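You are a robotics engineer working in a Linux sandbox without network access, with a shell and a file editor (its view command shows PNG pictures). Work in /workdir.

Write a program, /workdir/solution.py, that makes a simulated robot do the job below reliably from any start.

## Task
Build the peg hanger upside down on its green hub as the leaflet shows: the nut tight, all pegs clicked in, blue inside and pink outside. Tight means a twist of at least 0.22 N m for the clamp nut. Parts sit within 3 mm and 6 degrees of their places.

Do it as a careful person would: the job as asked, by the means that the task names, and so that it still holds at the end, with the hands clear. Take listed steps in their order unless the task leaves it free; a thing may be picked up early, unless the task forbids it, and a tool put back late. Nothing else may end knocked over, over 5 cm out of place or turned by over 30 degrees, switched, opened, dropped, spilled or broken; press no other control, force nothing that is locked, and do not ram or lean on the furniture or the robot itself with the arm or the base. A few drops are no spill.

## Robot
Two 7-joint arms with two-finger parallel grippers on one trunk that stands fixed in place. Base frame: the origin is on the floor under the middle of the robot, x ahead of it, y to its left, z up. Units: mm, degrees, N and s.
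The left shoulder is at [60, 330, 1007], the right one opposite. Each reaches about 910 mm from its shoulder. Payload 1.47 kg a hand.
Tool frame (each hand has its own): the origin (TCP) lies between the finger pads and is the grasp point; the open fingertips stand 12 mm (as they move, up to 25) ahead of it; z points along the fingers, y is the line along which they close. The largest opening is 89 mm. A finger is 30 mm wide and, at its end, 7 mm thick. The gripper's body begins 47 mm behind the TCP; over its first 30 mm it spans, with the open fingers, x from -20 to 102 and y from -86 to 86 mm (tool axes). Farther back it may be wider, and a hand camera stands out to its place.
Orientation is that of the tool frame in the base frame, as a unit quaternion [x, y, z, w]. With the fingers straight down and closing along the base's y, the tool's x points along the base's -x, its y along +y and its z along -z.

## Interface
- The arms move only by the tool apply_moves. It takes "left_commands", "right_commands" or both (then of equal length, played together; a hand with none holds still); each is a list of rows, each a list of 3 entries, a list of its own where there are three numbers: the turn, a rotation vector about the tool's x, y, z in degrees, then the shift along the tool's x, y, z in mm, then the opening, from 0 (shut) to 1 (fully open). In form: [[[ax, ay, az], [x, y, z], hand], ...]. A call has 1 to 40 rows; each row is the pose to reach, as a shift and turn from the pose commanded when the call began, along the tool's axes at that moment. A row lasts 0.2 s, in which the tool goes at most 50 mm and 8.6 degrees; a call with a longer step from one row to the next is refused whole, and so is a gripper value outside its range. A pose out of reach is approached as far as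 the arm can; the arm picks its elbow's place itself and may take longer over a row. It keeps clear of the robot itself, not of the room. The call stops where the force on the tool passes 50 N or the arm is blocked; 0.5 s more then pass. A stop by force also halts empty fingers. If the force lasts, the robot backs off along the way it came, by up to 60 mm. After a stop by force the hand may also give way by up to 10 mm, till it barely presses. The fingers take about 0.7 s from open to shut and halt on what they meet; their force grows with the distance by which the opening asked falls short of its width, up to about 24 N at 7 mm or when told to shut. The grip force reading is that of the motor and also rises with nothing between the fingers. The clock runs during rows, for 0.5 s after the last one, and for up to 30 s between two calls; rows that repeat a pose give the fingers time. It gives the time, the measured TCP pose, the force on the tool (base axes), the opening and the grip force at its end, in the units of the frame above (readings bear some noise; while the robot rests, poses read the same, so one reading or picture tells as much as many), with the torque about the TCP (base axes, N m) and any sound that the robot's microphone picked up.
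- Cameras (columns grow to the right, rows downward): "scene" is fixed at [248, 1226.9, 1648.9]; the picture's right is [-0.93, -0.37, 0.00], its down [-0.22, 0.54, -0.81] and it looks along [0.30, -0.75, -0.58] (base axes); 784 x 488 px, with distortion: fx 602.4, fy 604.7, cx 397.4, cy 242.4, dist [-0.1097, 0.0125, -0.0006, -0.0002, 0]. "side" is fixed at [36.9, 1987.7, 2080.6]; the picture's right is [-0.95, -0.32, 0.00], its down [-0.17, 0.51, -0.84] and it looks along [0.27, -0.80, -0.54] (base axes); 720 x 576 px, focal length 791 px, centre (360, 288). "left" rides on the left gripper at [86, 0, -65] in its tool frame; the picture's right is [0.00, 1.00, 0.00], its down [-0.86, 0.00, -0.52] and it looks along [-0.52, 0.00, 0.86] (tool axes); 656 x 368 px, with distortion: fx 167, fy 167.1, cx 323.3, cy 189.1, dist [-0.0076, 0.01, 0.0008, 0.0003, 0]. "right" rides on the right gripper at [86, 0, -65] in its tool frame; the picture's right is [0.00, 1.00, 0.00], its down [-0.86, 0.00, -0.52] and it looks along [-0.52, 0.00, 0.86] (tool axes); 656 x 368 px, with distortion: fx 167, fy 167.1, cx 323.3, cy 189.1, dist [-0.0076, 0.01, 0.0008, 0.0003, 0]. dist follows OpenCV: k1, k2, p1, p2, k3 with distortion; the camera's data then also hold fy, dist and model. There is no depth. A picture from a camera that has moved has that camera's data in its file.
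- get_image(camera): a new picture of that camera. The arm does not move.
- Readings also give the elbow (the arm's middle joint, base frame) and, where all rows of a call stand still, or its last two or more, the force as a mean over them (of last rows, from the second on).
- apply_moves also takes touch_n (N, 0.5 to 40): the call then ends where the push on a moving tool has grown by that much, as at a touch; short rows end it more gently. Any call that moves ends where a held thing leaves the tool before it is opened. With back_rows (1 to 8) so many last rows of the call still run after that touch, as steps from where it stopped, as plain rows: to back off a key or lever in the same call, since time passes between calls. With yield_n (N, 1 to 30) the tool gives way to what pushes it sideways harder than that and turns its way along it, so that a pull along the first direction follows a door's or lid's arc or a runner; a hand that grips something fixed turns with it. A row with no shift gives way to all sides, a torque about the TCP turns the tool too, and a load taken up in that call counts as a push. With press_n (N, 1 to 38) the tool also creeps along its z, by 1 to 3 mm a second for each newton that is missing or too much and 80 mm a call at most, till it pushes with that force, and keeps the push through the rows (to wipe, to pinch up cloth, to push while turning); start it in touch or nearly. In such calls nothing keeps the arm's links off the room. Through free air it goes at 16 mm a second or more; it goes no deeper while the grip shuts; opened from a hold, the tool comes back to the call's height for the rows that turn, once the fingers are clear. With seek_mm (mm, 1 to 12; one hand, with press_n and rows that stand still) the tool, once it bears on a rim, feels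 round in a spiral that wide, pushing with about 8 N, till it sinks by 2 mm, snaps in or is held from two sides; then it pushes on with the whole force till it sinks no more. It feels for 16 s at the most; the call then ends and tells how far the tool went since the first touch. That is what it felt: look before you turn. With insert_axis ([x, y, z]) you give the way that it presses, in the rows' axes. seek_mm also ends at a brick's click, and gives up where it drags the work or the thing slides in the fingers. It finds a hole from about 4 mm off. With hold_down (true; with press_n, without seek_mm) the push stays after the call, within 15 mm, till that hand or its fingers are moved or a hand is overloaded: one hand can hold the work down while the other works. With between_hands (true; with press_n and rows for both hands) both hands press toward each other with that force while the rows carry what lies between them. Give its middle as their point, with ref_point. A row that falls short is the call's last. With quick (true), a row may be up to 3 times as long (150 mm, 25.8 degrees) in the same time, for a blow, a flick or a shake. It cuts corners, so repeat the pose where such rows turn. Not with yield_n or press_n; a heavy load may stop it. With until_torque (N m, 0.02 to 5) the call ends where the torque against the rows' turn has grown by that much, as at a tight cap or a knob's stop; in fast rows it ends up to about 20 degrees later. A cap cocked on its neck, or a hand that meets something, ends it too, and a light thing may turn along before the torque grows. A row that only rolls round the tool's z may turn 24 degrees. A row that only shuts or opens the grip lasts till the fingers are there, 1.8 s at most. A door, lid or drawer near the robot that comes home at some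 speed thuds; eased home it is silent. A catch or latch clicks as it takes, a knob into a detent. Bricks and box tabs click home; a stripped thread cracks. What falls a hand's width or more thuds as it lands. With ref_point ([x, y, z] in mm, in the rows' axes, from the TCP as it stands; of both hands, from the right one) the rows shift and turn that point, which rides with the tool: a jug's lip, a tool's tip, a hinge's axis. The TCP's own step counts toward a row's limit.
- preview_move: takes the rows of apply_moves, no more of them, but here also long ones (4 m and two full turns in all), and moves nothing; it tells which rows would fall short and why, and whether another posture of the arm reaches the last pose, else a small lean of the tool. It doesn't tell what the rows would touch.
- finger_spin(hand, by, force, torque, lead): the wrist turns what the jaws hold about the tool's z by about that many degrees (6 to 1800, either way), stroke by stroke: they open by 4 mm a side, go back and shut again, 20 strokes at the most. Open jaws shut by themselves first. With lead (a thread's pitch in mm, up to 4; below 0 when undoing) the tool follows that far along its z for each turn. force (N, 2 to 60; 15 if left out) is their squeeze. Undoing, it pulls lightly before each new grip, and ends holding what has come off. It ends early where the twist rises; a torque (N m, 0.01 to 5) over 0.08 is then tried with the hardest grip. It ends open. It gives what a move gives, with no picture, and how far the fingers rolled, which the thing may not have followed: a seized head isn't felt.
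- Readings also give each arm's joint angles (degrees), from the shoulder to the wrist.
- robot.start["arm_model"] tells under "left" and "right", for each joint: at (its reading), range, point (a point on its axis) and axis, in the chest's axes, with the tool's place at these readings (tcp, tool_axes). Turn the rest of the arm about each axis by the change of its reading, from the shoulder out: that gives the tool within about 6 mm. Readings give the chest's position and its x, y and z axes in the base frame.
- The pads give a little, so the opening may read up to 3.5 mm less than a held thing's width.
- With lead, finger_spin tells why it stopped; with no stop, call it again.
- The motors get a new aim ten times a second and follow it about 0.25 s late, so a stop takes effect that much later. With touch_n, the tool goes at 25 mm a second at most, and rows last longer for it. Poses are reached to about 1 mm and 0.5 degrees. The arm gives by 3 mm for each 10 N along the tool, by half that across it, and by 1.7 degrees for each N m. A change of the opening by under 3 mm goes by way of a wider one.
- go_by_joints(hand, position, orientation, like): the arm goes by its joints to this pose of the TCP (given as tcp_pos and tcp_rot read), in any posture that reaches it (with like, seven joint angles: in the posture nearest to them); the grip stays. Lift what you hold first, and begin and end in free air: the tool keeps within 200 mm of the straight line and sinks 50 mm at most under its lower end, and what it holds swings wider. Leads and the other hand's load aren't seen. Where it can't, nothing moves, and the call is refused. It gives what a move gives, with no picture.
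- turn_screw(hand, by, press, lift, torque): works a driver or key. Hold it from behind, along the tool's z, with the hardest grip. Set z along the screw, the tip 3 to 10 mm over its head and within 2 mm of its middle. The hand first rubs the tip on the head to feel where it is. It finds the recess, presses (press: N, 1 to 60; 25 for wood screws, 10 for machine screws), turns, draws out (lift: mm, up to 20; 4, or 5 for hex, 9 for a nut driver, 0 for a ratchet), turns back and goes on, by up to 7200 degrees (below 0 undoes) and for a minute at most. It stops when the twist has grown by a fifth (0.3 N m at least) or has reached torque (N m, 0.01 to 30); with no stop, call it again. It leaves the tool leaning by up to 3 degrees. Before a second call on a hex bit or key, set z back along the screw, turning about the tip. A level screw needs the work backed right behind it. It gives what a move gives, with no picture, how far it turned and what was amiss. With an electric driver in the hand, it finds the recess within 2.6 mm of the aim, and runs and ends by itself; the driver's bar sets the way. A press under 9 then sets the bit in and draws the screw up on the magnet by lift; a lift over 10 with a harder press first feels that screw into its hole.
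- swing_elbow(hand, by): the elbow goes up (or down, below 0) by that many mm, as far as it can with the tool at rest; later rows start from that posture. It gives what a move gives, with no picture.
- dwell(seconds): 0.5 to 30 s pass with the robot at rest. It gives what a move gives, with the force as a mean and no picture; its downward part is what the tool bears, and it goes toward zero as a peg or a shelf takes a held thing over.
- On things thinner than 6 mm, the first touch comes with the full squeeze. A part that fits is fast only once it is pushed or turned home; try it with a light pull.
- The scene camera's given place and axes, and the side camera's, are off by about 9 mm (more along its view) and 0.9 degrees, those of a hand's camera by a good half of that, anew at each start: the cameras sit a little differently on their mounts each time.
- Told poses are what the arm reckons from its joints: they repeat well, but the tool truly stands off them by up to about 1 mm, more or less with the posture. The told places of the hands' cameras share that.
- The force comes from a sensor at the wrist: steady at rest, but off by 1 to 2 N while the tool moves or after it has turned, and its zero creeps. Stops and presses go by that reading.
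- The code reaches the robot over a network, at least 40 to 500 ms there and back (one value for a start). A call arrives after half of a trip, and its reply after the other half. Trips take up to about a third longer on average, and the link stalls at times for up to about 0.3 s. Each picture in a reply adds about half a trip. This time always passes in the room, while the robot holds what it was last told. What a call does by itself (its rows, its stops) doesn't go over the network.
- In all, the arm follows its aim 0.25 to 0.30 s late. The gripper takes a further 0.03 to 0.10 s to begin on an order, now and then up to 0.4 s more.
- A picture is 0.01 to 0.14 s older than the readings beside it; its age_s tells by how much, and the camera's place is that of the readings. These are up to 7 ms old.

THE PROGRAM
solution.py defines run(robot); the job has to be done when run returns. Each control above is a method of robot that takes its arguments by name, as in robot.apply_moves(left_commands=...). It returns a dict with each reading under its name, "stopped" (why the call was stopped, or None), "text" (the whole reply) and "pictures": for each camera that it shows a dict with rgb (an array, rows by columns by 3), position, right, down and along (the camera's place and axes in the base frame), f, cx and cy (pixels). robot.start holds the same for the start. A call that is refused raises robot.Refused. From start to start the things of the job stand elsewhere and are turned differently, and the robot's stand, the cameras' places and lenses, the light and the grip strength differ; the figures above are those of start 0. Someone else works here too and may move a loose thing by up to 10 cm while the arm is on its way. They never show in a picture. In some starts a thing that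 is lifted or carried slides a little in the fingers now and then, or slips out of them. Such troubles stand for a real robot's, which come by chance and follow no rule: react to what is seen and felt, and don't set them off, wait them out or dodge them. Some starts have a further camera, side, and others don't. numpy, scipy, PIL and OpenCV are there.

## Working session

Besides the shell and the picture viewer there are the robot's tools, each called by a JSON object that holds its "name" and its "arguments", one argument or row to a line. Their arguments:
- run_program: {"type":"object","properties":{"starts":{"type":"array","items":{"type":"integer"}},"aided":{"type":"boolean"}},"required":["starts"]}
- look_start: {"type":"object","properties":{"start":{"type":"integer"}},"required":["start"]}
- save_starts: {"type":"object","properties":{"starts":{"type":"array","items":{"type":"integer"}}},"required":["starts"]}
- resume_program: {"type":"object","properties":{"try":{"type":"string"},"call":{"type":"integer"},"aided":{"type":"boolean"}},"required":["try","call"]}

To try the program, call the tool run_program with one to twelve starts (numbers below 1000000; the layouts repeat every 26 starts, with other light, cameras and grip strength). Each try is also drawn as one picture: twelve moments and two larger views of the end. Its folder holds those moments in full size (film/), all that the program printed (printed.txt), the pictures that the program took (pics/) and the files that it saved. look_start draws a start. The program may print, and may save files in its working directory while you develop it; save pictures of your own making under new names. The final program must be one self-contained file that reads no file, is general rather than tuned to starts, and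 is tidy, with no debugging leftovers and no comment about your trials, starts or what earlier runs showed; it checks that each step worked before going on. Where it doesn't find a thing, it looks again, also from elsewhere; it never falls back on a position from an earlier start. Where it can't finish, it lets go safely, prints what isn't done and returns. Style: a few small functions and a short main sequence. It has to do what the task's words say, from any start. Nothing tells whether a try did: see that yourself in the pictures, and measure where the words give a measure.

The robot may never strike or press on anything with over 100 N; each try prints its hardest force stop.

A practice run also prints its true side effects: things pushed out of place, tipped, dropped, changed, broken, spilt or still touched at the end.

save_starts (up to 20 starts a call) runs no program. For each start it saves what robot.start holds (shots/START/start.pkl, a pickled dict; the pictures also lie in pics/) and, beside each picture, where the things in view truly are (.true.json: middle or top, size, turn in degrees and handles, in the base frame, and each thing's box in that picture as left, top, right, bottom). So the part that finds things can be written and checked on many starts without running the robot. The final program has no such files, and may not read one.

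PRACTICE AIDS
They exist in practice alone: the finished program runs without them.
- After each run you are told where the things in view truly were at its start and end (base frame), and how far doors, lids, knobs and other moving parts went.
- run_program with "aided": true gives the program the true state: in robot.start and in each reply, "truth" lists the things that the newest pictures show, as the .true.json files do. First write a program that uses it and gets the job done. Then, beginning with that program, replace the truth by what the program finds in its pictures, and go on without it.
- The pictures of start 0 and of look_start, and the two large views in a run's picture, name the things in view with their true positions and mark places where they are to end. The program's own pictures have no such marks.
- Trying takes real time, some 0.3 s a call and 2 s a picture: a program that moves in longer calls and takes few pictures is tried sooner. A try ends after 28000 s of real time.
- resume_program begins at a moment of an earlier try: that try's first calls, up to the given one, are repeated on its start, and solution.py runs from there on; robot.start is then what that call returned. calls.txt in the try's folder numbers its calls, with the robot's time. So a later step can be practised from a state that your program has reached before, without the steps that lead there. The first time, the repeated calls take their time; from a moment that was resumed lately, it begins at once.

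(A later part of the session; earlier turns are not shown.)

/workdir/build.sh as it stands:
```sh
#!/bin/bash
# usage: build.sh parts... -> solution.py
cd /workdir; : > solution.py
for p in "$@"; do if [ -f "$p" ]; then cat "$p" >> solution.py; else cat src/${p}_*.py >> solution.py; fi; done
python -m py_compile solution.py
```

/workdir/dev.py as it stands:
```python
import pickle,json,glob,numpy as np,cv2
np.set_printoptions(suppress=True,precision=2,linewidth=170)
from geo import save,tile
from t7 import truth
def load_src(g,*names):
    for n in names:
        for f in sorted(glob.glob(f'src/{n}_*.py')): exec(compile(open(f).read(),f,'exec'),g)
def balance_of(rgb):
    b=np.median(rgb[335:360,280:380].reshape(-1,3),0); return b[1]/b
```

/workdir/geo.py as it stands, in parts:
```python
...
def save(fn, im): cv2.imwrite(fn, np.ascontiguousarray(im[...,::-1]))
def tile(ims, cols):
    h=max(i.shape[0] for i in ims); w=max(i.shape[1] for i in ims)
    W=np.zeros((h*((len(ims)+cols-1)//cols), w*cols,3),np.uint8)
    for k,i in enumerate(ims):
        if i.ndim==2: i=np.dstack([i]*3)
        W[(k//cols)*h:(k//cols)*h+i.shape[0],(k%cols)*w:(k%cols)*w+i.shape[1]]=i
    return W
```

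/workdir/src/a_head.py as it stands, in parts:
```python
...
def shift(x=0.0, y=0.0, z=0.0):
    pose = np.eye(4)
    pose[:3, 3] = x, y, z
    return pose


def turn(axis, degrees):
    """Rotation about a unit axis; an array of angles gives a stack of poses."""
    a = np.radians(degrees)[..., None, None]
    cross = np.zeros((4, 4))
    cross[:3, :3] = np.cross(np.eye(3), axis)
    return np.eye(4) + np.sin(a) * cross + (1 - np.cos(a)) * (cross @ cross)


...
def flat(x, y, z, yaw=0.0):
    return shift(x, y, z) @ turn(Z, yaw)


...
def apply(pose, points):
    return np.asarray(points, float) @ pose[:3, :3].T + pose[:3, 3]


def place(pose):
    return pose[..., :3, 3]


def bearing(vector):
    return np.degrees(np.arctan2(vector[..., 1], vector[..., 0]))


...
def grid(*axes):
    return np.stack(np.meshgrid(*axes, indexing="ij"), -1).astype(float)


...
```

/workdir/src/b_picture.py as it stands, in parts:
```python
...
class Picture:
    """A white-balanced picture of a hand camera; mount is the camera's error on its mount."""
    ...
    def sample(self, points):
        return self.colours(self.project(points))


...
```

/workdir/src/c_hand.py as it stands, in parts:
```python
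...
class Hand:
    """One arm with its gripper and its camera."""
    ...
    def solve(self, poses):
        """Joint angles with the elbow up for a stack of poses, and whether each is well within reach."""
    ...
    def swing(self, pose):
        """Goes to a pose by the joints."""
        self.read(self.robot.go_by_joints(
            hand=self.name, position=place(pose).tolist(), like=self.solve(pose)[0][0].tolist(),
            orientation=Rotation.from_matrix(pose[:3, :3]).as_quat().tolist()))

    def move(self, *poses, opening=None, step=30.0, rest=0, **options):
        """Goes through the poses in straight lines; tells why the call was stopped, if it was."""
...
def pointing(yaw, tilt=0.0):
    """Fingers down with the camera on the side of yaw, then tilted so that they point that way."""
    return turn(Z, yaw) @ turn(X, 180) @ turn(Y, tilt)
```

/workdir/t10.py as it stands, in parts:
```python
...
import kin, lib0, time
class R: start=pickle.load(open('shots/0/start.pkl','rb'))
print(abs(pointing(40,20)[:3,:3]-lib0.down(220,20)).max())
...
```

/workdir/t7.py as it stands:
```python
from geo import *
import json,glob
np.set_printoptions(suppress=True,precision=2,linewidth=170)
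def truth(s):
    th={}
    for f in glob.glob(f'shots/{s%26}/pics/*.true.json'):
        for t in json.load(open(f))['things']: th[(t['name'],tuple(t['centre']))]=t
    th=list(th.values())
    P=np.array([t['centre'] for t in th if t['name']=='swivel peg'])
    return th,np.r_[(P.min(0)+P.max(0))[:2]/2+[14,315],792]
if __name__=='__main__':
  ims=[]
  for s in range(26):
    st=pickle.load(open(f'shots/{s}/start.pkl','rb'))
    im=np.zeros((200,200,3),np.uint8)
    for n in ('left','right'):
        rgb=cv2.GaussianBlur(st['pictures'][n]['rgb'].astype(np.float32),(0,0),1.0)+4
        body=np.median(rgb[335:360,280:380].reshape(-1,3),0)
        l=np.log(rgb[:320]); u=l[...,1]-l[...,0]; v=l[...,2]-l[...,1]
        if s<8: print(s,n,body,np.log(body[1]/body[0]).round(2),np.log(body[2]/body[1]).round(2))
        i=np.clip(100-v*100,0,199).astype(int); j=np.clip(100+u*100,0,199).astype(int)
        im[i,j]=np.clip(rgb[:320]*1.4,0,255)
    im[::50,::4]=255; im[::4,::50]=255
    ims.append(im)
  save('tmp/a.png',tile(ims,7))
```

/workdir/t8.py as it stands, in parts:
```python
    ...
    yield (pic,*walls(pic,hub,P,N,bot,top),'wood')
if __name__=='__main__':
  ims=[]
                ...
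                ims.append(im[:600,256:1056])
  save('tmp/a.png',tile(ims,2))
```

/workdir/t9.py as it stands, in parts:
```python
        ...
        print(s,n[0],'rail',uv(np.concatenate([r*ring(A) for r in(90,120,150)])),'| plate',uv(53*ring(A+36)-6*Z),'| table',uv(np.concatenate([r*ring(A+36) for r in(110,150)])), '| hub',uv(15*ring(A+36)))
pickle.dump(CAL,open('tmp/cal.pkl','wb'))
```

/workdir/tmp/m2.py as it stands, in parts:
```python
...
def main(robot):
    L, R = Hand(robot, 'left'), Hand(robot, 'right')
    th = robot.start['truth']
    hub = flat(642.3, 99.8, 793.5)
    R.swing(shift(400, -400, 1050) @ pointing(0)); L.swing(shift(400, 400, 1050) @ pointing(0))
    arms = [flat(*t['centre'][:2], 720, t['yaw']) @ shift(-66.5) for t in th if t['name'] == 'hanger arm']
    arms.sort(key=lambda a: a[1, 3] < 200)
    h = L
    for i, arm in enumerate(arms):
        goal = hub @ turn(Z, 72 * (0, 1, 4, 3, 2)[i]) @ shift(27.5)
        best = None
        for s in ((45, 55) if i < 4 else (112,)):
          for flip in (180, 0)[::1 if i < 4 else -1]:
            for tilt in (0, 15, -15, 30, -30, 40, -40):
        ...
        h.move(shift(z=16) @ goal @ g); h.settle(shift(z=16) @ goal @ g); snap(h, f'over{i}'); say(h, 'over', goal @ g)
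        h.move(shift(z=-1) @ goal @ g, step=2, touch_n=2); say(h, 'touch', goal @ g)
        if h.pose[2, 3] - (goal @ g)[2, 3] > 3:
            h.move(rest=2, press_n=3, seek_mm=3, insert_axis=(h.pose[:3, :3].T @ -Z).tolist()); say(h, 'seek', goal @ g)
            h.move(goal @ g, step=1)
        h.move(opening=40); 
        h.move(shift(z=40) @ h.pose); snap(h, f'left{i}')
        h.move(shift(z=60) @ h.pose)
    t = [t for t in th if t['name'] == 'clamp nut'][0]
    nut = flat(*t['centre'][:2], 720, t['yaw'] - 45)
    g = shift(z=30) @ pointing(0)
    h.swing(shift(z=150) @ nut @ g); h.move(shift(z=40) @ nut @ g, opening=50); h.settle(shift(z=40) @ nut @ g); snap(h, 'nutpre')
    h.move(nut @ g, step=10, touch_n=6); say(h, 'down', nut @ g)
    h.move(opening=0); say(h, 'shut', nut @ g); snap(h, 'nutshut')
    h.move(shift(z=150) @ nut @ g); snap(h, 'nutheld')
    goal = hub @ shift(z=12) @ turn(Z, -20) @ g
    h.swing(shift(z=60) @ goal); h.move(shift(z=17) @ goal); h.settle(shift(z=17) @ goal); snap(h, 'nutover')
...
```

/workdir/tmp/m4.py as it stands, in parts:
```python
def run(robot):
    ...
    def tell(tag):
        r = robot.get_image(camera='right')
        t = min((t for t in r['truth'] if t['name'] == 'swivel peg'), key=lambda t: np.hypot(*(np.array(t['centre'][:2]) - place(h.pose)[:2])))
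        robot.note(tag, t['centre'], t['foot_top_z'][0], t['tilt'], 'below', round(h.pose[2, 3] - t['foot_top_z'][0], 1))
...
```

```bash
cd /workdir
cat > src/d_parts.py <<'EOF'


# ---------------------------------------------------------------- shapes

def solid(*boxes, step=4.0):
    """Points that fill boxes, each given as x from, x to, y from, y to, z from, z to."""
    return np.concatenate([grid(*(np.linspace(low, high, 2 + int((high - low) / step))
                                  for low, high in zip(box[::2], box[1::2]))).reshape(-1, 3) for box in boxes])


def disc(radius, low, high):
    points = solid((-radius, radius, -radius, radius, low, high))
    return points[np.hypot(points[:, 0], points[:, 1]) < radius + 1]


def gripper(opening):
    h = opening / 2
    half = np.r_[solid((-16, 16, h, h + 7, 14, 24), (-16, 16, h, h + 14, -15, 14), step=5),
                 solid((-19, 19, h, h + 27, -28, -15), (-22, 22, h, h + 37, -46, -28), step=7),
                 solid((-24, 40, 0, h + 44, -80, -45), (-55, 48, 0, 64, -150, -77), (48, 108, 0, 35, -105, -60),
                       (-52, 52, 0, 52, -290, -150), step=12)]
    return np.r_[half, half * [1, -1, 1]]


# An arm's origin is under its root hole, the nut's under its middle, a peg's at the tip of its stem.
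SHAPES = {"arm": solid((-10, 143, -9, 9, 0, 12)),
          "nut": np.r_[disc(36, 0, 4), disc(16, 4, 22)],
          "peg": solid((-2, 2, -2, 2, 0, 9), (-9, 9, -6, 6, 9, 45), (-7, 7, -6, 6, 45, 81))}
SOCKETS = {"blue": 73, "pink": 131}
ARM_TOP, BOSS_TOP, STEM = 12, 14, 9

# The hub's origin is the middle of its upper face, with x along a spoke of the jig.
PIN_RADIUS, JIG_HEIGHT = 27.5, 73.5
SPOKES = turn(Z, np.arange(5) * 72.0)
JIG = np.concatenate([disc(46, -6, 10), disc(5, 0, 24), disc(30, -JIG_HEIGHT, -6), disc(80, -17, -6)] + [
    apply(spoke, solid((0, 175, -14, 14, -17, -6), (75, 175, -6, 6, -6, 0), (143, 157, -7, 7, -JIG_HEIGHT, -17)))
    for spoke in SPOKES])


class Part:
    def __init__(self, kind, pose, colour=None):
        self.kind, self.pose, self.colour, self.mounted = kind, pose, colour, False

    def points(self):
        return apply(self.pose, SHAPES[self.kind])


class Heights:
    """A map of how high things stand over the table, with a margin round them."""

    def __init__(self, points, table):
        self.map = np.full((700, 900), table, np.float32)
        np.maximum.at(self.map, self.cells(points), points[:, 2])
        self.map = cv2.dilate(self.map, cv2.getStructuringElement(cv2.MORPH_ELLIPSE, (5, 5)))

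    def cells(self, points):
        return (np.clip(points[..., 0] / 2 + 0.5, 0, 699).astype(int),
                np.clip(points[..., 1] / 2 + 450.5, 0, 899).astype(int))

    def room(self, poses, points):
        """The least height of the points over the map, at any of the poses."""
        poses = np.reshape(poses, (-1, 4, 4))
        moved = points @ poses[:, :3, :3].transpose(0, 2, 1) + place(poses)[:, None]
        return (moved[..., 2] - self.map[self.cells(moved)]).min()
EOF
cat > t11.py <<'EOF'
from dev import *
load_src(globals(),'a','b','c','d')
import time
class R: start=pickle.load(open('shots/0/start.pkl','rb'))
H=[Hand(R,n) for n in('left','right')]
def sin(a): return np.sin(np.radians(a))
def layout(s):
    th,h=truth(s); hub=flat(h[0]+.5,h[1],793.5); P=[]
    for t in th:
        c=t['centre']
        if t['name']=='hanger arm': P.append(Part('arm',flat(c[0],c[1],720,t['yaw'])@shift(-66.5)))
        if t['name']=='clamp nut': P.append(Part('nut',flat(c[0],c[1],720)))
        if t['name']=='swivel peg': P.append(Part('peg',flat(c[0],c[1],727)))
    return hub,P
if __name__=='__main__':
  for s in range(26):
    hub,P=layout(s)
    pts=np.concatenate([apply(hub,JIG)]+[p.points() for p in P]); top=Heights(pts,720)
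    pts2=np.concatenate([pts]+[apply(hub@k@shift(27.5),SHAPES['arm']) for k in SPOKES]); top2=Heights(pts2,720)
    G=[(abs(x-50)/10+abs(t)/8+2*(side==0),x,side,t) for x in range(38,140,8) for side in(180,0) for t in(0,10,-10,20,-20,30,-30,40,50)]; G.sort()
    g=np.array([shift(x,0,2.5+16*abs(sin(t)))@pointing(side,t)@shift(z=-24) for _,x,side,t in G]); body=gripper(32)
    okp=np.array([[h.solve(hub@k@shift(27.5)@g)[1] for k in SPOKES] for h in H])
    line=f'{s} hub {place(hub)[:2].round()} '
    for p in P:
        if p.kind=='arm':
            free=np.array([top2.room(p.pose@x,body)>1.5 for x in g])
            ok=np.array([h.solve(p.pose@g)[1]&free for h in H])
            both=(ok[:,None]&okp).any(0)
            under=Heights(apply(hub,JIG),720).room(shift(z=1)@p.pose,SHAPES['arm'])<0
            line+=' | '+('U' if under else '')+(''.join(str(k) if b.any() else '.' for k,b in enumerate(both)))+(str(G[ok.any(0).argmax()][1:]).replace(' ','') if ok.any() else ' NONE '+str((p.pose@shift(66.5))[:2,3].round())+str(bearing(p.pose[:3,0]).round()))
    nut=[p for p in P if p.kind=='nut'][0]
    N=[(t,y) for t in(0,10,20,30,40) for y in range(0,360,15)]
    g=np.array([shift(z=6.5+16*abs(sin(t)))@pointing(y,t)@shift(z=-23.5) for t,y in N]); body=gripper(48)
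    for tp in (top,top2):
        free=np.array([tp.room(nut.pose@x,body)>1.5 for x in g]); ok=np.array([h.solve(nut.pose@g)[1]&free for h in H])
        okh=np.array([h.solve(hub@shift(z=55)@pointing(0))[1][0] for h in H])
        line+=' || nut '+' '.join(f"{n}{'*' if w else ''}{N[o.argmax()][0] if o.any() else '-'}" for n,o,w in zip('LR',ok,okh))
    line+=' U' if Heights(apply(hub,JIG),720).room(shift(z=1)@nut.pose,SHAPES['nut'])<0 else ''
    print(line)
EOF
time python t11.py
```

```text
0 hub [642. 100.]  | 01234(46,180,0) | 01234(46,180,0) | U01234(102,180,10) | 01234(46,180,0) | 01234(46,0,0) || nut L*0 R0 || nut L*0 R0
1 hub [642.  50.]  | 01234(46,180,0) | U01234(46,180,0) | 01234(46,180,0) | .1234(62,180,0) | 01234(38,180,-20) || nut L*0 R*0 || nut L*0 R*0
2 hub [542.   0.]  | 01234(46,180,0) | 01234(46,180,0) | 01234(46,180,0) | 01234(46,180,10) | ..... NONE [479. 130.]1.0 || nut L*0 R*0 || nut L*0 R*0
3 hub [442.  50.]  | 01234(46,180,-10) | U..... NONE [399. 168.]178.0 | 01234(46,180,0) | 01234(62,180,20) | 01234(46,180,0) || nut L*0 R*0 || nut L*0 R*0
4 hub [642.   0.]  | 01234(62,180,0) | .123.(46,180,20) | .123.(70,180,10) | 01234(110,180,10) | 01234(46,180,0) || nut L*0 R*0 || nut L*0 R*0
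5 hub [542. 100.]  | 01234(46,180,0) | 01234(46,180,0) | U01234(46,180,0) | 01234(46,180,0) | 01234(46,180,0) || nut L*0 R*0 || nut L*0 R*0
6 hub [492.   0.]  | 01234(46,180,0) | 01234(46,180,0) | 01234(46,180,0) | U01234(110,180,10) | 01234(46,180,10) || nut L*0 R*0 || nut L*0 R*0
7 hub [692.   0.]  | 01234(46,180,-10) | ..... NONE [869. 300.]87.0 | 01234(46,180,0) | 01234(46,180,0) | ..... NONE [806. 216.]77.0 || nut L*20 R*20 || nut L*20 R*20 U
8 hub [542.  50.]  | 01234(46,180,0) | 01234(46,180,0) | 01234(46,180,0) | 01234(46,180,0) | 01234(46,180,10) || nut L*0 R*0 || nut L*0 R*0
9 hub [642. 150.]  | 01234(46,180,0) | 01234(46,180,10) | 01234(46,180,0) | 01234(46,180,0) | 01234(46,180,0) || nut L*30 R30 || nut L*30 R30 U
10 hub [592. -50.]  | .123.(46,180,20) | 01234(46,180,0) | 01234(46,0,0) | 01234(62,180,30) | U01234(38,180,-20) || nut L*0 R*0 || nut L*0 R*0
11 hub [692.   0.]  | 01234(46,180,0) | U..... NONE [713. 118.]-166.0 | 01234(46,0,0) | ..... NONE [832. 352.]91.0 | .123.(54,180,10) || nut L*- R*0 || nut L*- R*0
12 hub [642.  50.]  | 01234(46,180,10) | U..... NONE [733. 113.]76.0 | 01234(46,180,0) | U01234(54,180,-10) | 01234(46,180,0) || nut L*0 R*0 || nut L*0 R*0
13 hub [642. 150.]  | 01234(46,180,0) | 01234(46,180,0) | 01234(46,180,0) | 01234(46,180,0) | 01234(46,180,0) || nut L*40 R0 || nut L*40 R0
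14 hub [642. -50.]  | 01234(46,180,0) | 01234(46,180,-20) | 01234(46,180,10) | 01234(46,180,0) | 01234(46,180,0) || nut L*30 R*30 || nut L*30 R*30 U
15 hub [642. -50.]  | 01234(38,180,-20) | 01234(46,180,0) | U.123.(46,180,30) | 01234(46,180,0) | 01234(46,180,0) || nut L*- R*0 || nut L*- R*0
16 hub [642.  50.]  | 01234(46,180,0) | 01234(46,180,0) | 01234(46,180,0) | U..... NONE [742. 123.]89.0 | 01234(46,180,0) || nut L*0 R*0 || nut L*0 R*0
17 hub [592.   0.]  | 01234(46,180,10) | 01234(46,180,0) | 01234(46,180,0) | 01234(78,180,0) | 01234(46,180,0) || nut L*- R*20 || nut L*- R*20
18 hub [592. 150.]  | 01234(46,180,0) | 01234(46,180,0) | 01234(46,180,0) | 01234(46,180,0) | 01234(46,180,10) || nut L*0 R0 || nut L*0 R0
19 hub [542.   0.]  | 01234(78,180,10) | 01234(46,180,0) | 01234(46,180,0) | 01234(78,180,0) | 01234(46,180,0) || nut L*20 R*10 || nut L*20 R*10
20 hub [692. 100.]  | .1234(70,180,10) | 01234(46,180,0) | ..... NONE [862. 359.]-89.0 | 01234(46,180,0) | U.123.(62,180,0) || nut L*0 R0 || nut L*0 R0
21 hub [442.  50.]  | 01.34(38,0,50) | 01234(46,180,0) | 01234(46,180,0) | 01234(46,180,0) | 01234(46,180,0) || nut L*0 R*0 || nut L*0 R*0
22 hub [692. -50.]  | 01234(46,180,0) | U0.234(46,180,0) | 01234(46,180,0) | 0.2.4(46,180,-10) | ..... NONE [ 823. -139.]-124.0 || nut L0 R*0 || nut L0 R*0
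23 hub [642.  50.]  | 01234(46,180,0) | 01234(46,180,0) | 01234(46,180,0) | ..... NONE [781. 175.]-103.0 | 01234(46,180,0) || nut L*40 R*40 || nut L*40 R*40 U
24 hub [642.   0.]  | 01234(46,180,0) | 01234(46,180,0) | 01234(46,180,0) | 01234(38,180,0) | 01234(54,180,0) || nut L*- R*0 || nut L*- R*0
25 hub [692.   0.]  | .1234(94,180,20) | U..... NONE [657. 118.]-11.0 | U..... NONE [771. 138.]-88.0 | 01234(46,180,0) | 01234(46,180,0) || nut L*10 R*0 || nut L*10 R*0
real	0m23.327s
user	0m22.986s
sys	0m0.192s
```

```bash
cd /workdir && cat > t12.py <<'EOF'
from t11 import *
ims=[]
for s in (2,3,7,11,12,16,20,22,23,25,9,14):
    hub,P=layout(s)
    pts=np.concatenate([apply(hub,JIG)]+[p.points() for p in P]); 
    im=np.full((440,440,3),40,np.uint8); c=place(hub)[:2]+[30,90]
    f=lambda p:np.round(220-(np.asarray(p)[...,1::-1]-c[::-1])*0.72).astype(int)
    for p in P:
        for q in f(p.points()): cv2.circle(im,tuple(map(int,q)),1,dict(arm=(230,230,230),nut=(60,200,90),peg=(200,90,160))[p.kind],-1)
        if p.kind=='arm': cv2.circle(im,tuple(map(int,f(place(p.pose)))),3,(255,0,0),-1)
    J=apply(hub,JIG); o=im.copy()
    for q,z in sorted(zip(map(tuple,f(J).tolist()),J[:,2]),key=lambda a:-a[1]): cv2.circle(o,q,2,(200,150,60) if z>750 else (120,60,0),-1)
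    im=cv2.addWeighted(im,.35,o,.65,0)
    for sh in((60,330),(60,-330)): cv2.circle(im,tuple(map(int,f(sh))),int(722*.72),(80,160,255),1)
    cv2.putText(im,str(s),(5,20),0,.7,(255,255,0),2); ims.append(im)
save('tmp/a.png',tile(ims,4))
EOF
python t12.py
```

```text
(no output)
```

View /workdir/tmp/a.png

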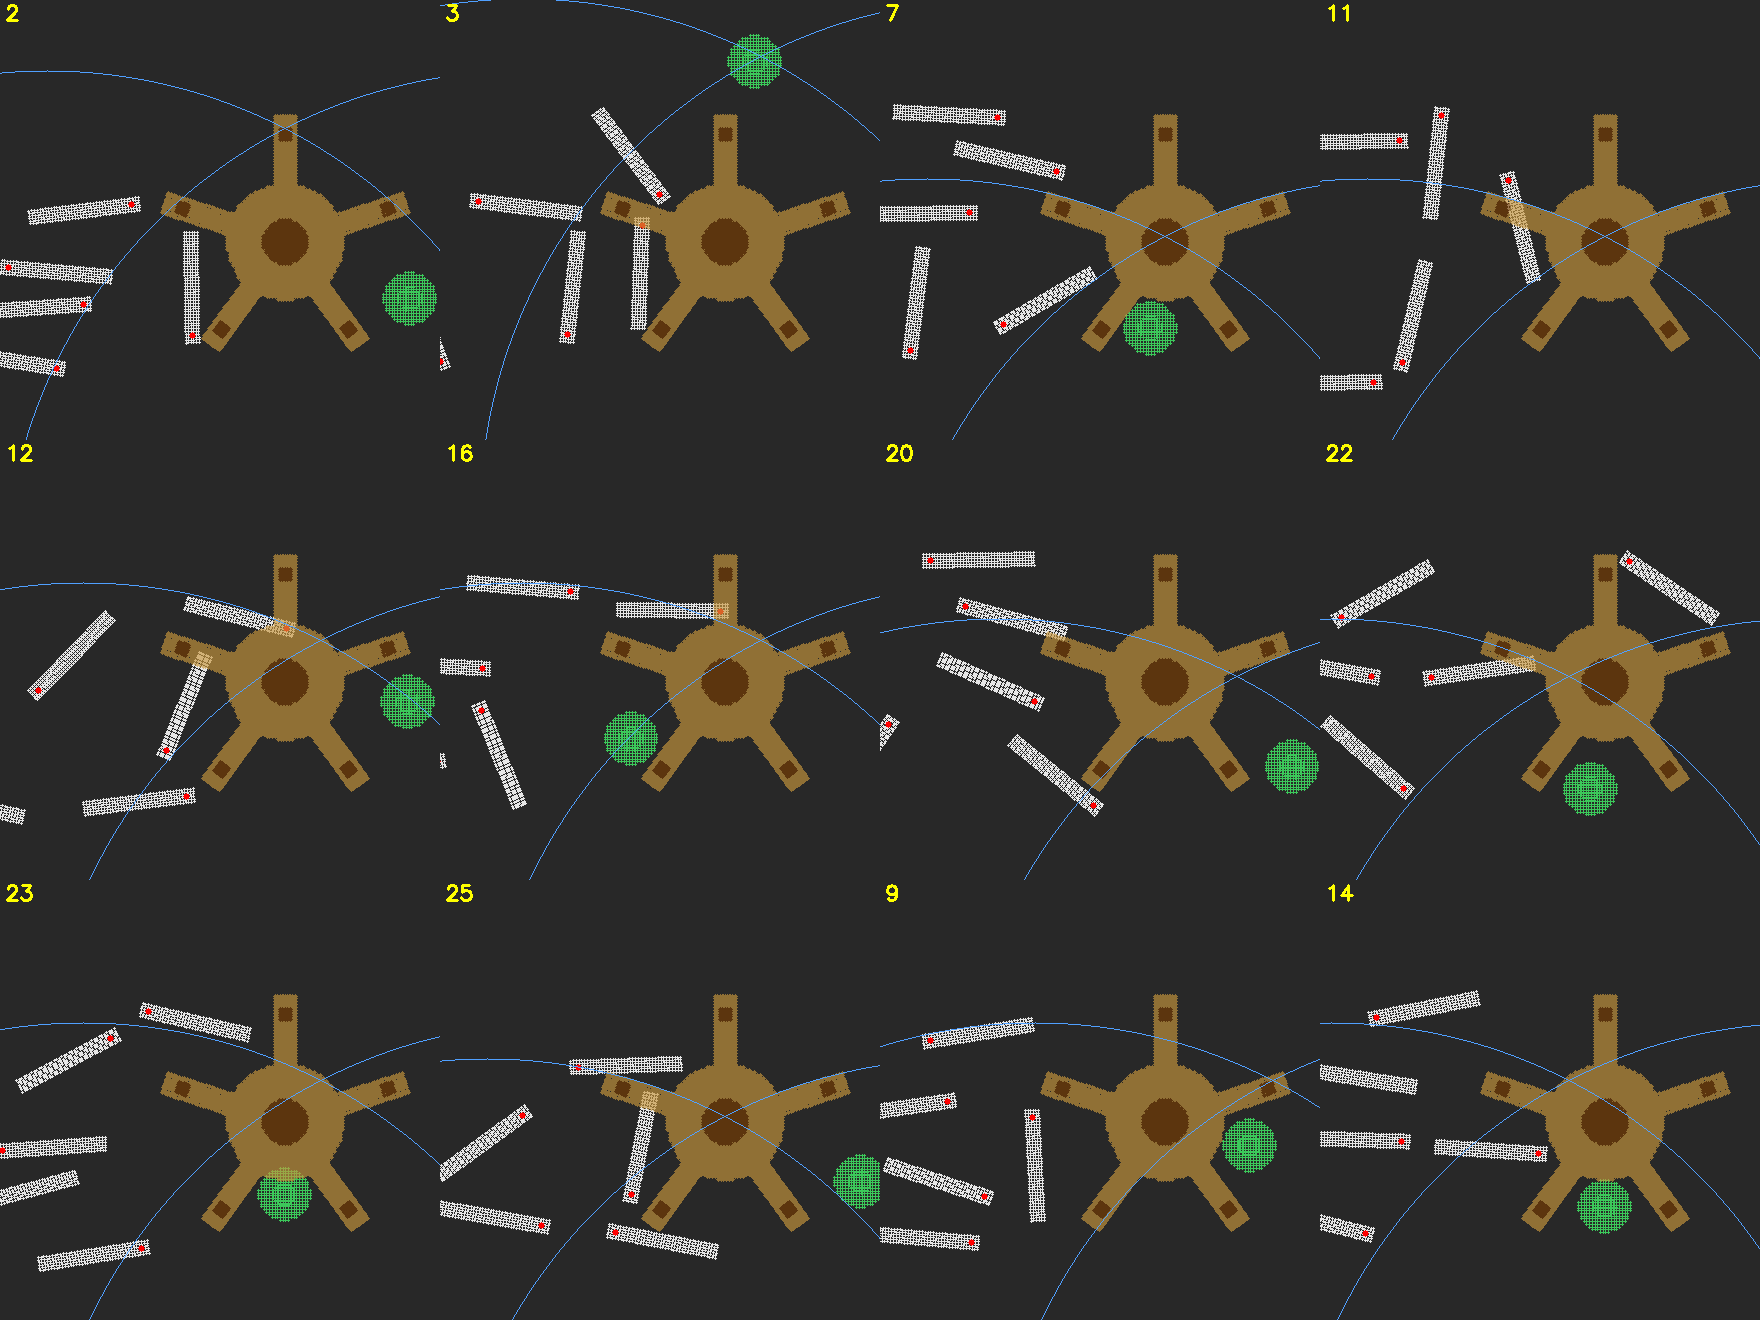

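```bash
cd /workdir && cat > tmp/m5.py <<'EOF'

def run(robot):
    L, R = Hand(robot, 'left'), Hand(robot, 'right')
    R.swing(shift(430, -130, 1000) @ pointing(90))
    T = pointing(90, -59)
    L.swing(shift(*(np.array([430, 60, 1040]) - T[:3, :3] @ [86, 0, -65])) @ T)
    out = []
    for yaw, ws in ((-90, (0, 30, 50)), (0, (30,)), (90, (30,))):
        R.swing(shift(430, -130, 1000) @ pointing(yaw))
        for w in ws:
            R.move(opening=w); out.append((robot.get_image(camera='left')['pictures']['left'], R.pose.copy(), R.width))
    import pickle; pickle.dump(out, open('g.pkl', 'wb'))
EOF
./build.sh a b c tmp/m5.py
```

```text
(no output)
```

{"name": "run_program", "arguments": {
  "starts": [0],
  "aided": true
}}

```text
start 0: the program crashed; ended at 11 s after 3 calls; force stops 0; side effects: none; picture: runs/013_start0/film.png
truly, at the start (base frame, mm): hanger arm middle [537.0, 418.0, 727.0], turned 44.0 degrees; hanger arm middle [597.0, 323.0, 727.0], turned 175.0 degrees; hanger arm middle [500.0, 210.0, 727.0], turned 75.0 degrees; hanger arm middle [718.0, 401.0, 727.0], turned 175.0 degrees; hanger arm middle [779.0, 285.0, 727.0], turned 51.0 degrees; swivel peg middle [532.0, -185.0, 767.0], turned 0.0 degrees; swivel peg middle [580.0, -185.0, 767.0], turned 0.0 degrees; swivel peg middle [628.0, -245.0, 767.0], turned 0.0 degrees; swivel peg middle [676.0, -185.0, 767.0], turned 0.0 degrees; swivel peg middle [532.0, -245.0, 767.0], turned 0.0 degrees; swivel peg middle [724.0, -245.0, 767.0], turned 0.0 degrees; swivel peg middle [628.0, -185.0, 767.0], turned 0.0 degrees; swivel peg middle [724.0, -185.0, 767.0], turned 0.0 degrees; swivel peg middle [676.0, -245.0, 767.0], turned 0.0 degrees; swivel peg middle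 [580.0, -245.0, 767.0], turned 0.0 degrees; clamp nut middle [588.0, -83.0, 731.0], turned 47.0 degrees
truly, at the end (base frame, mm): hanger arm middle [537.0, 418.0, 727.0], turned 44.0 degrees; hanger arm middle [597.0, 323.0, 727.0], turned 175.0 degrees; hanger arm middle [500.0, 210.0, 727.0], turned 75.0 degrees; hanger arm middle [718.0, 401.0, 727.0], turned 175.0 degrees; hanger arm middle [779.0, 285.0, 727.0], turned 51.0 degrees; swivel peg middle [532.0, -185.0, 767.0], turned 0.0 degrees; swivel peg middle [580.0, -185.0, 767.0], turned 0.0 degrees; swivel peg middle [628.0, -245.0, 767.0], turned 0.0 degrees; swivel peg middle [676.0, -185.0, 767.0], turned 0.0 degrees; swivel peg middle [532.0, -245.0, 767.0], turned 0.0 degrees; swivel peg middle [724.0, -245.0, 767.0], turned 0.0 degrees; swivel peg middle [628.0, -185.0, 767.0], turned 0.0 degrees; swivel peg middle [724.0, -185.0, 767.0], turned 0.0 degrees; swivel peg middle [676.0, -245.0, 767.0], turned 0.0 degrees; swivel peg middle [580.0, -245.0, 767.0], turned 0.0 degrees; clamp nut middle [588.0, -83.0, 731.0], turned 47.0 degrees
Traceback (most recent call last):
  File "solution.py", line 297, in run
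    R.swing(shift(430, -130, 1000) @ pointing(yaw))
    ~~~~~~~^^^^^^^^^^^^^^^^^^^^^^^^^^^^^^^^^^^^^^^^
  File "solution.py", line 259, in swing
    self.read(self.robot.go_by_joints(
              ~~~~~~~~~~~~~~~~~~~~~~~^
Refused: it found no way there; nothing moved
```

```bash
cd /workdir && python - <<'EOF'
from dev import *
load_src(globals(),'a','b','c')
G=pickle.load(open(glob.glob('runs/013*/g.pkl')[0],'rb')); m=pickle.load(open('tmp/cal.pkl','rb'))[(0,'left')][:6]
ims=[]
for i,(pic,T,w) in enumerate(G):
    p=Picture(pic,np.ones(3),m,None); k=2.6
    a=np.arange(-110,110,1/k); z=np.arange(-170,40,1/k)
    g=grid(z,a); P=np.zeros(g.shape[:2]+(3,)); P[...,2]=g[...,0]; P[...,0 if i==3 else 1]=g[...,1]
    im=np.clip(255*(p.sample(apply(T,P))/230)**.6,0,255).astype(np.uint8)
    for v in range(-100,101,20): im[::6,int((v+110)*k)]=(255,0,0); cv2.putText(im,str(v),(int((v+110)*k)-12,540),0,.4,(255,255,0))
    for v in range(-160,40,20): im[int((v+170)*k),::6]=(255,0,0); cv2.putText(im,str(v),(0,int((v+170)*k)),0,.4,(255,255,0))
    ims.append(im); print(w)
save('tmp/a.png',tile(ims,3))
EOF
```

```text
Traceback (most recent call last):
  File "<stdin>", line 3, in <module>
IndexError: list index out of range
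```

View /workdir/tmp/a.png

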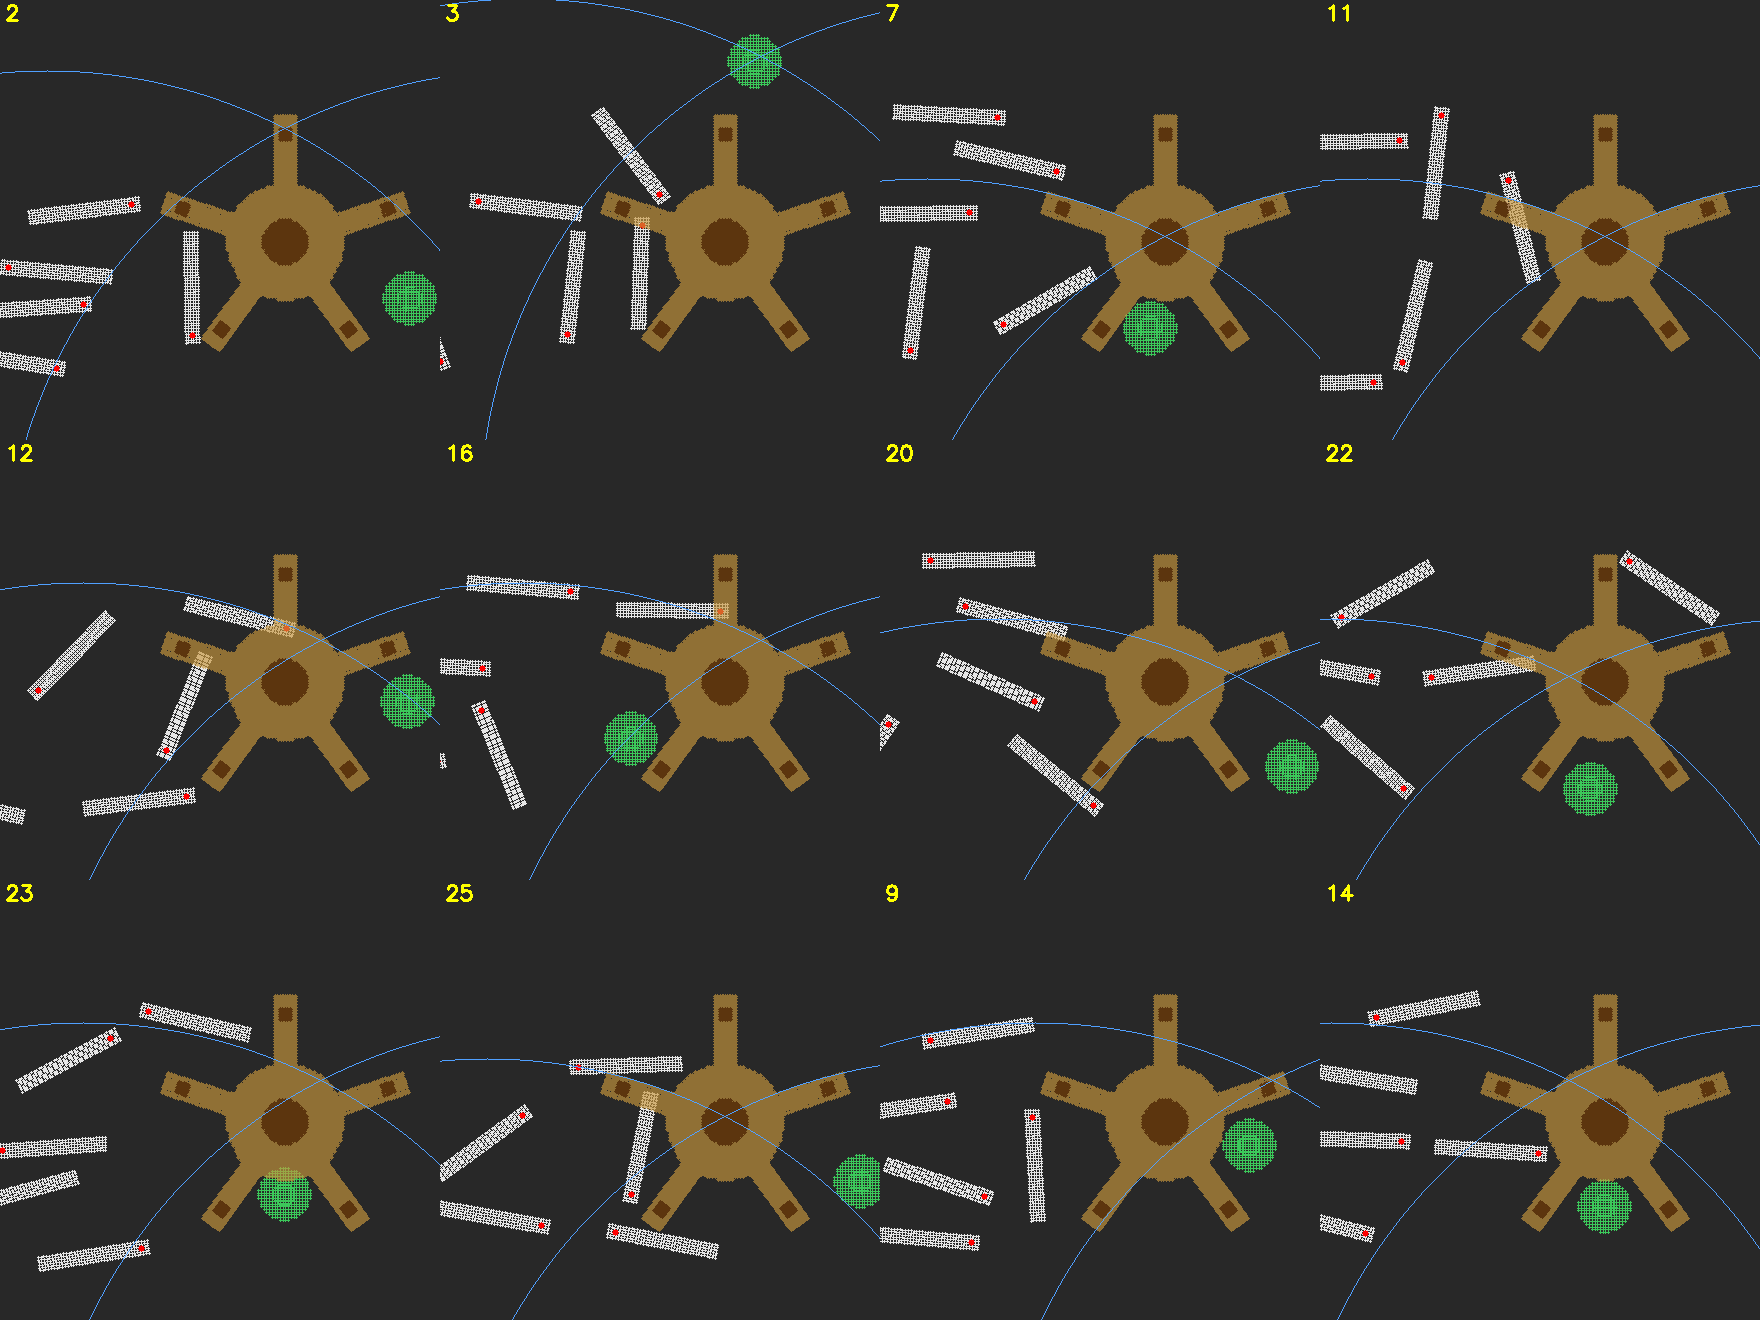

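```bash
cd /workdir && cat > tmp/m5.py <<'EOF'

def run(robot):
    L, R = Hand(robot, 'left'), Hand(robot, 'right')
    T = pointing(90, -59)
    near = shift(*(np.array([430, 90, 1040]) - T[:3, :3] @ [86, 0, -65])) @ T
    L.swing(shift(y=120) @ near)
    out = []
    for yaw, ws in ((-90, (0, 30, 50)), (0, (30,)), (90, (30,))):
        R.swing(shift(430, -130, 1000) @ pointing(yaw)); L.move(near)
        for w in ws:
            R.move(opening=w); out.append((robot.get_image(camera='left')['pictures']['left'], R.pose.copy(), R.width))
            import pickle; pickle.dump(out, open('g.pkl', 'wb'))
        L.move(shift(y=120) @ near)
EOF
./build.sh a b c tmp/m5.py; cat > t13.py <<'EOF'
from dev import *
load_src(globals(),'a','b','c')
G=pickle.load(open(sorted(glob.glob('runs/*/g.pkl'))[-1],'rb')); m=pickle.load(open('tmp/cal.pkl','rb'))[(0,'left')][:6]
ims=[]
for i,(pic,T,w) in enumerate(G):
    p=Picture(pic,np.ones(3),m,None); k=2.4
    a=np.arange(-110,110,1/k); z=np.arange(-170,40,1/k)
    g=grid(z,a); P=np.zeros(g.shape[:2]+(3,)); P[...,2]=g[...,0]; P[...,0 if i==3 else 1]=g[...,1]
    im=np.clip(255*(p.sample(apply(T,P))/230)**.6,0,255).astype(np.uint8)
    for v in range(-100,101,20): im[::6,int((v+110)*k)]=(255,0,0); cv2.putText(im,str(v),(int((v+110)*k)-12,498),0,.4,(255,255,0))
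    for v in range(-160,40,20): im[int((v+170)*k),::6]=(255,0,0); cv2.putText(im,str(v),(0,int((v+170)*k)),0,.4,(255,255,0))
    ims.append(im); print(w)
save('tmp/g.png',tile(ims,3))
EOF
```

```text
(no output)
```

{"name": "run_program", "arguments": {
  "starts": [0],
  "aided": true
}}

```text
start 0: the program ran to its end; ended at 34 s after 20 calls; force stops 0; side effects: none; picture: runs/014_start0/film.png
truly, at the start (base frame, mm): hanger arm middle [537.0, 418.0, 727.0], turned 44.0 degrees; hanger arm middle [597.0, 323.0, 727.0], turned 175.0 degrees; hanger arm middle [500.0, 210.0, 727.0], turned 75.0 degrees; hanger arm middle [718.0, 401.0, 727.0], turned 175.0 degrees; hanger arm middle [779.0, 285.0, 727.0], turned 51.0 degrees; swivel peg middle [532.0, -185.0, 767.0], turned 0.0 degrees; swivel peg middle [580.0, -185.0, 767.0], turned 0.0 degrees; swivel peg middle [628.0, -245.0, 767.0], turned 0.0 degrees; swivel peg middle [676.0, -185.0, 767.0], turned 0.0 degrees; swivel peg middle [532.0, -245.0, 767.0], turned 0.0 degrees; swivel peg middle [724.0, -245.0, 767.0], turned 0.0 degrees; swivel peg middle [628.0, -185.0, 767.0], turned 0.0 degrees; swivel peg middle [724.0, -185.0, 767.0], turned 0.0 degrees; swivel peg middle [676.0, -245.0, 767.0], turned 0.0 degrees; swivel peg middle [580.0, -245.0, 767.0], turned 0.0 degrees; clamp nut middle [588.0, -83.0, 731.0], turned 47.0 degrees
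truly, at the end (base frame, mm): hanger arm middle [537.0, 418.0, 727.0], turned 44.0 degrees; hanger arm middle [597.0, 323.0, 727.0], turned 175.0 degrees; hanger arm middle [500.0, 210.0, 727.0], turned 75.0 degrees; hanger arm middle [718.0, 401.0, 727.0], turned 175.0 degrees; hanger arm middle [779.0, 285.0, 727.0], turned 51.0 degrees; swivel peg middle [532.0, -185.0, 767.0], turned 0.0 degrees; swivel peg middle [580.0, -185.0, 767.0], turned 0.0 degrees; swivel peg middle [628.0, -245.0, 767.0], turned 0.0 degrees; swivel peg middle [676.0, -185.0, 767.0], turned 0.0 degrees; swivel peg middle [532.0, -245.0, 767.0], turned 0.0 degrees; swivel peg middle [724.0, -245.0, 767.0], turned 0.0 degrees; swivel peg middle [628.0, -185.0, 767.0], turned 0.0 degrees; swivel peg middle [724.0, -185.0, 767.0], turned 0.0 degrees; swivel peg middle [676.0, -245.0, 767.0], turned 0.0 degrees; swivel peg middle [580.0, -245.0, 767.0], turned 0.0 degrees; clamp nut middle [588.0, -83.0, 731.0], turned 47.0 degrees
```

```bash
cd /workdir && python t13.py
```

```text
0.0
30.0
50.2
30.0
30.0
```

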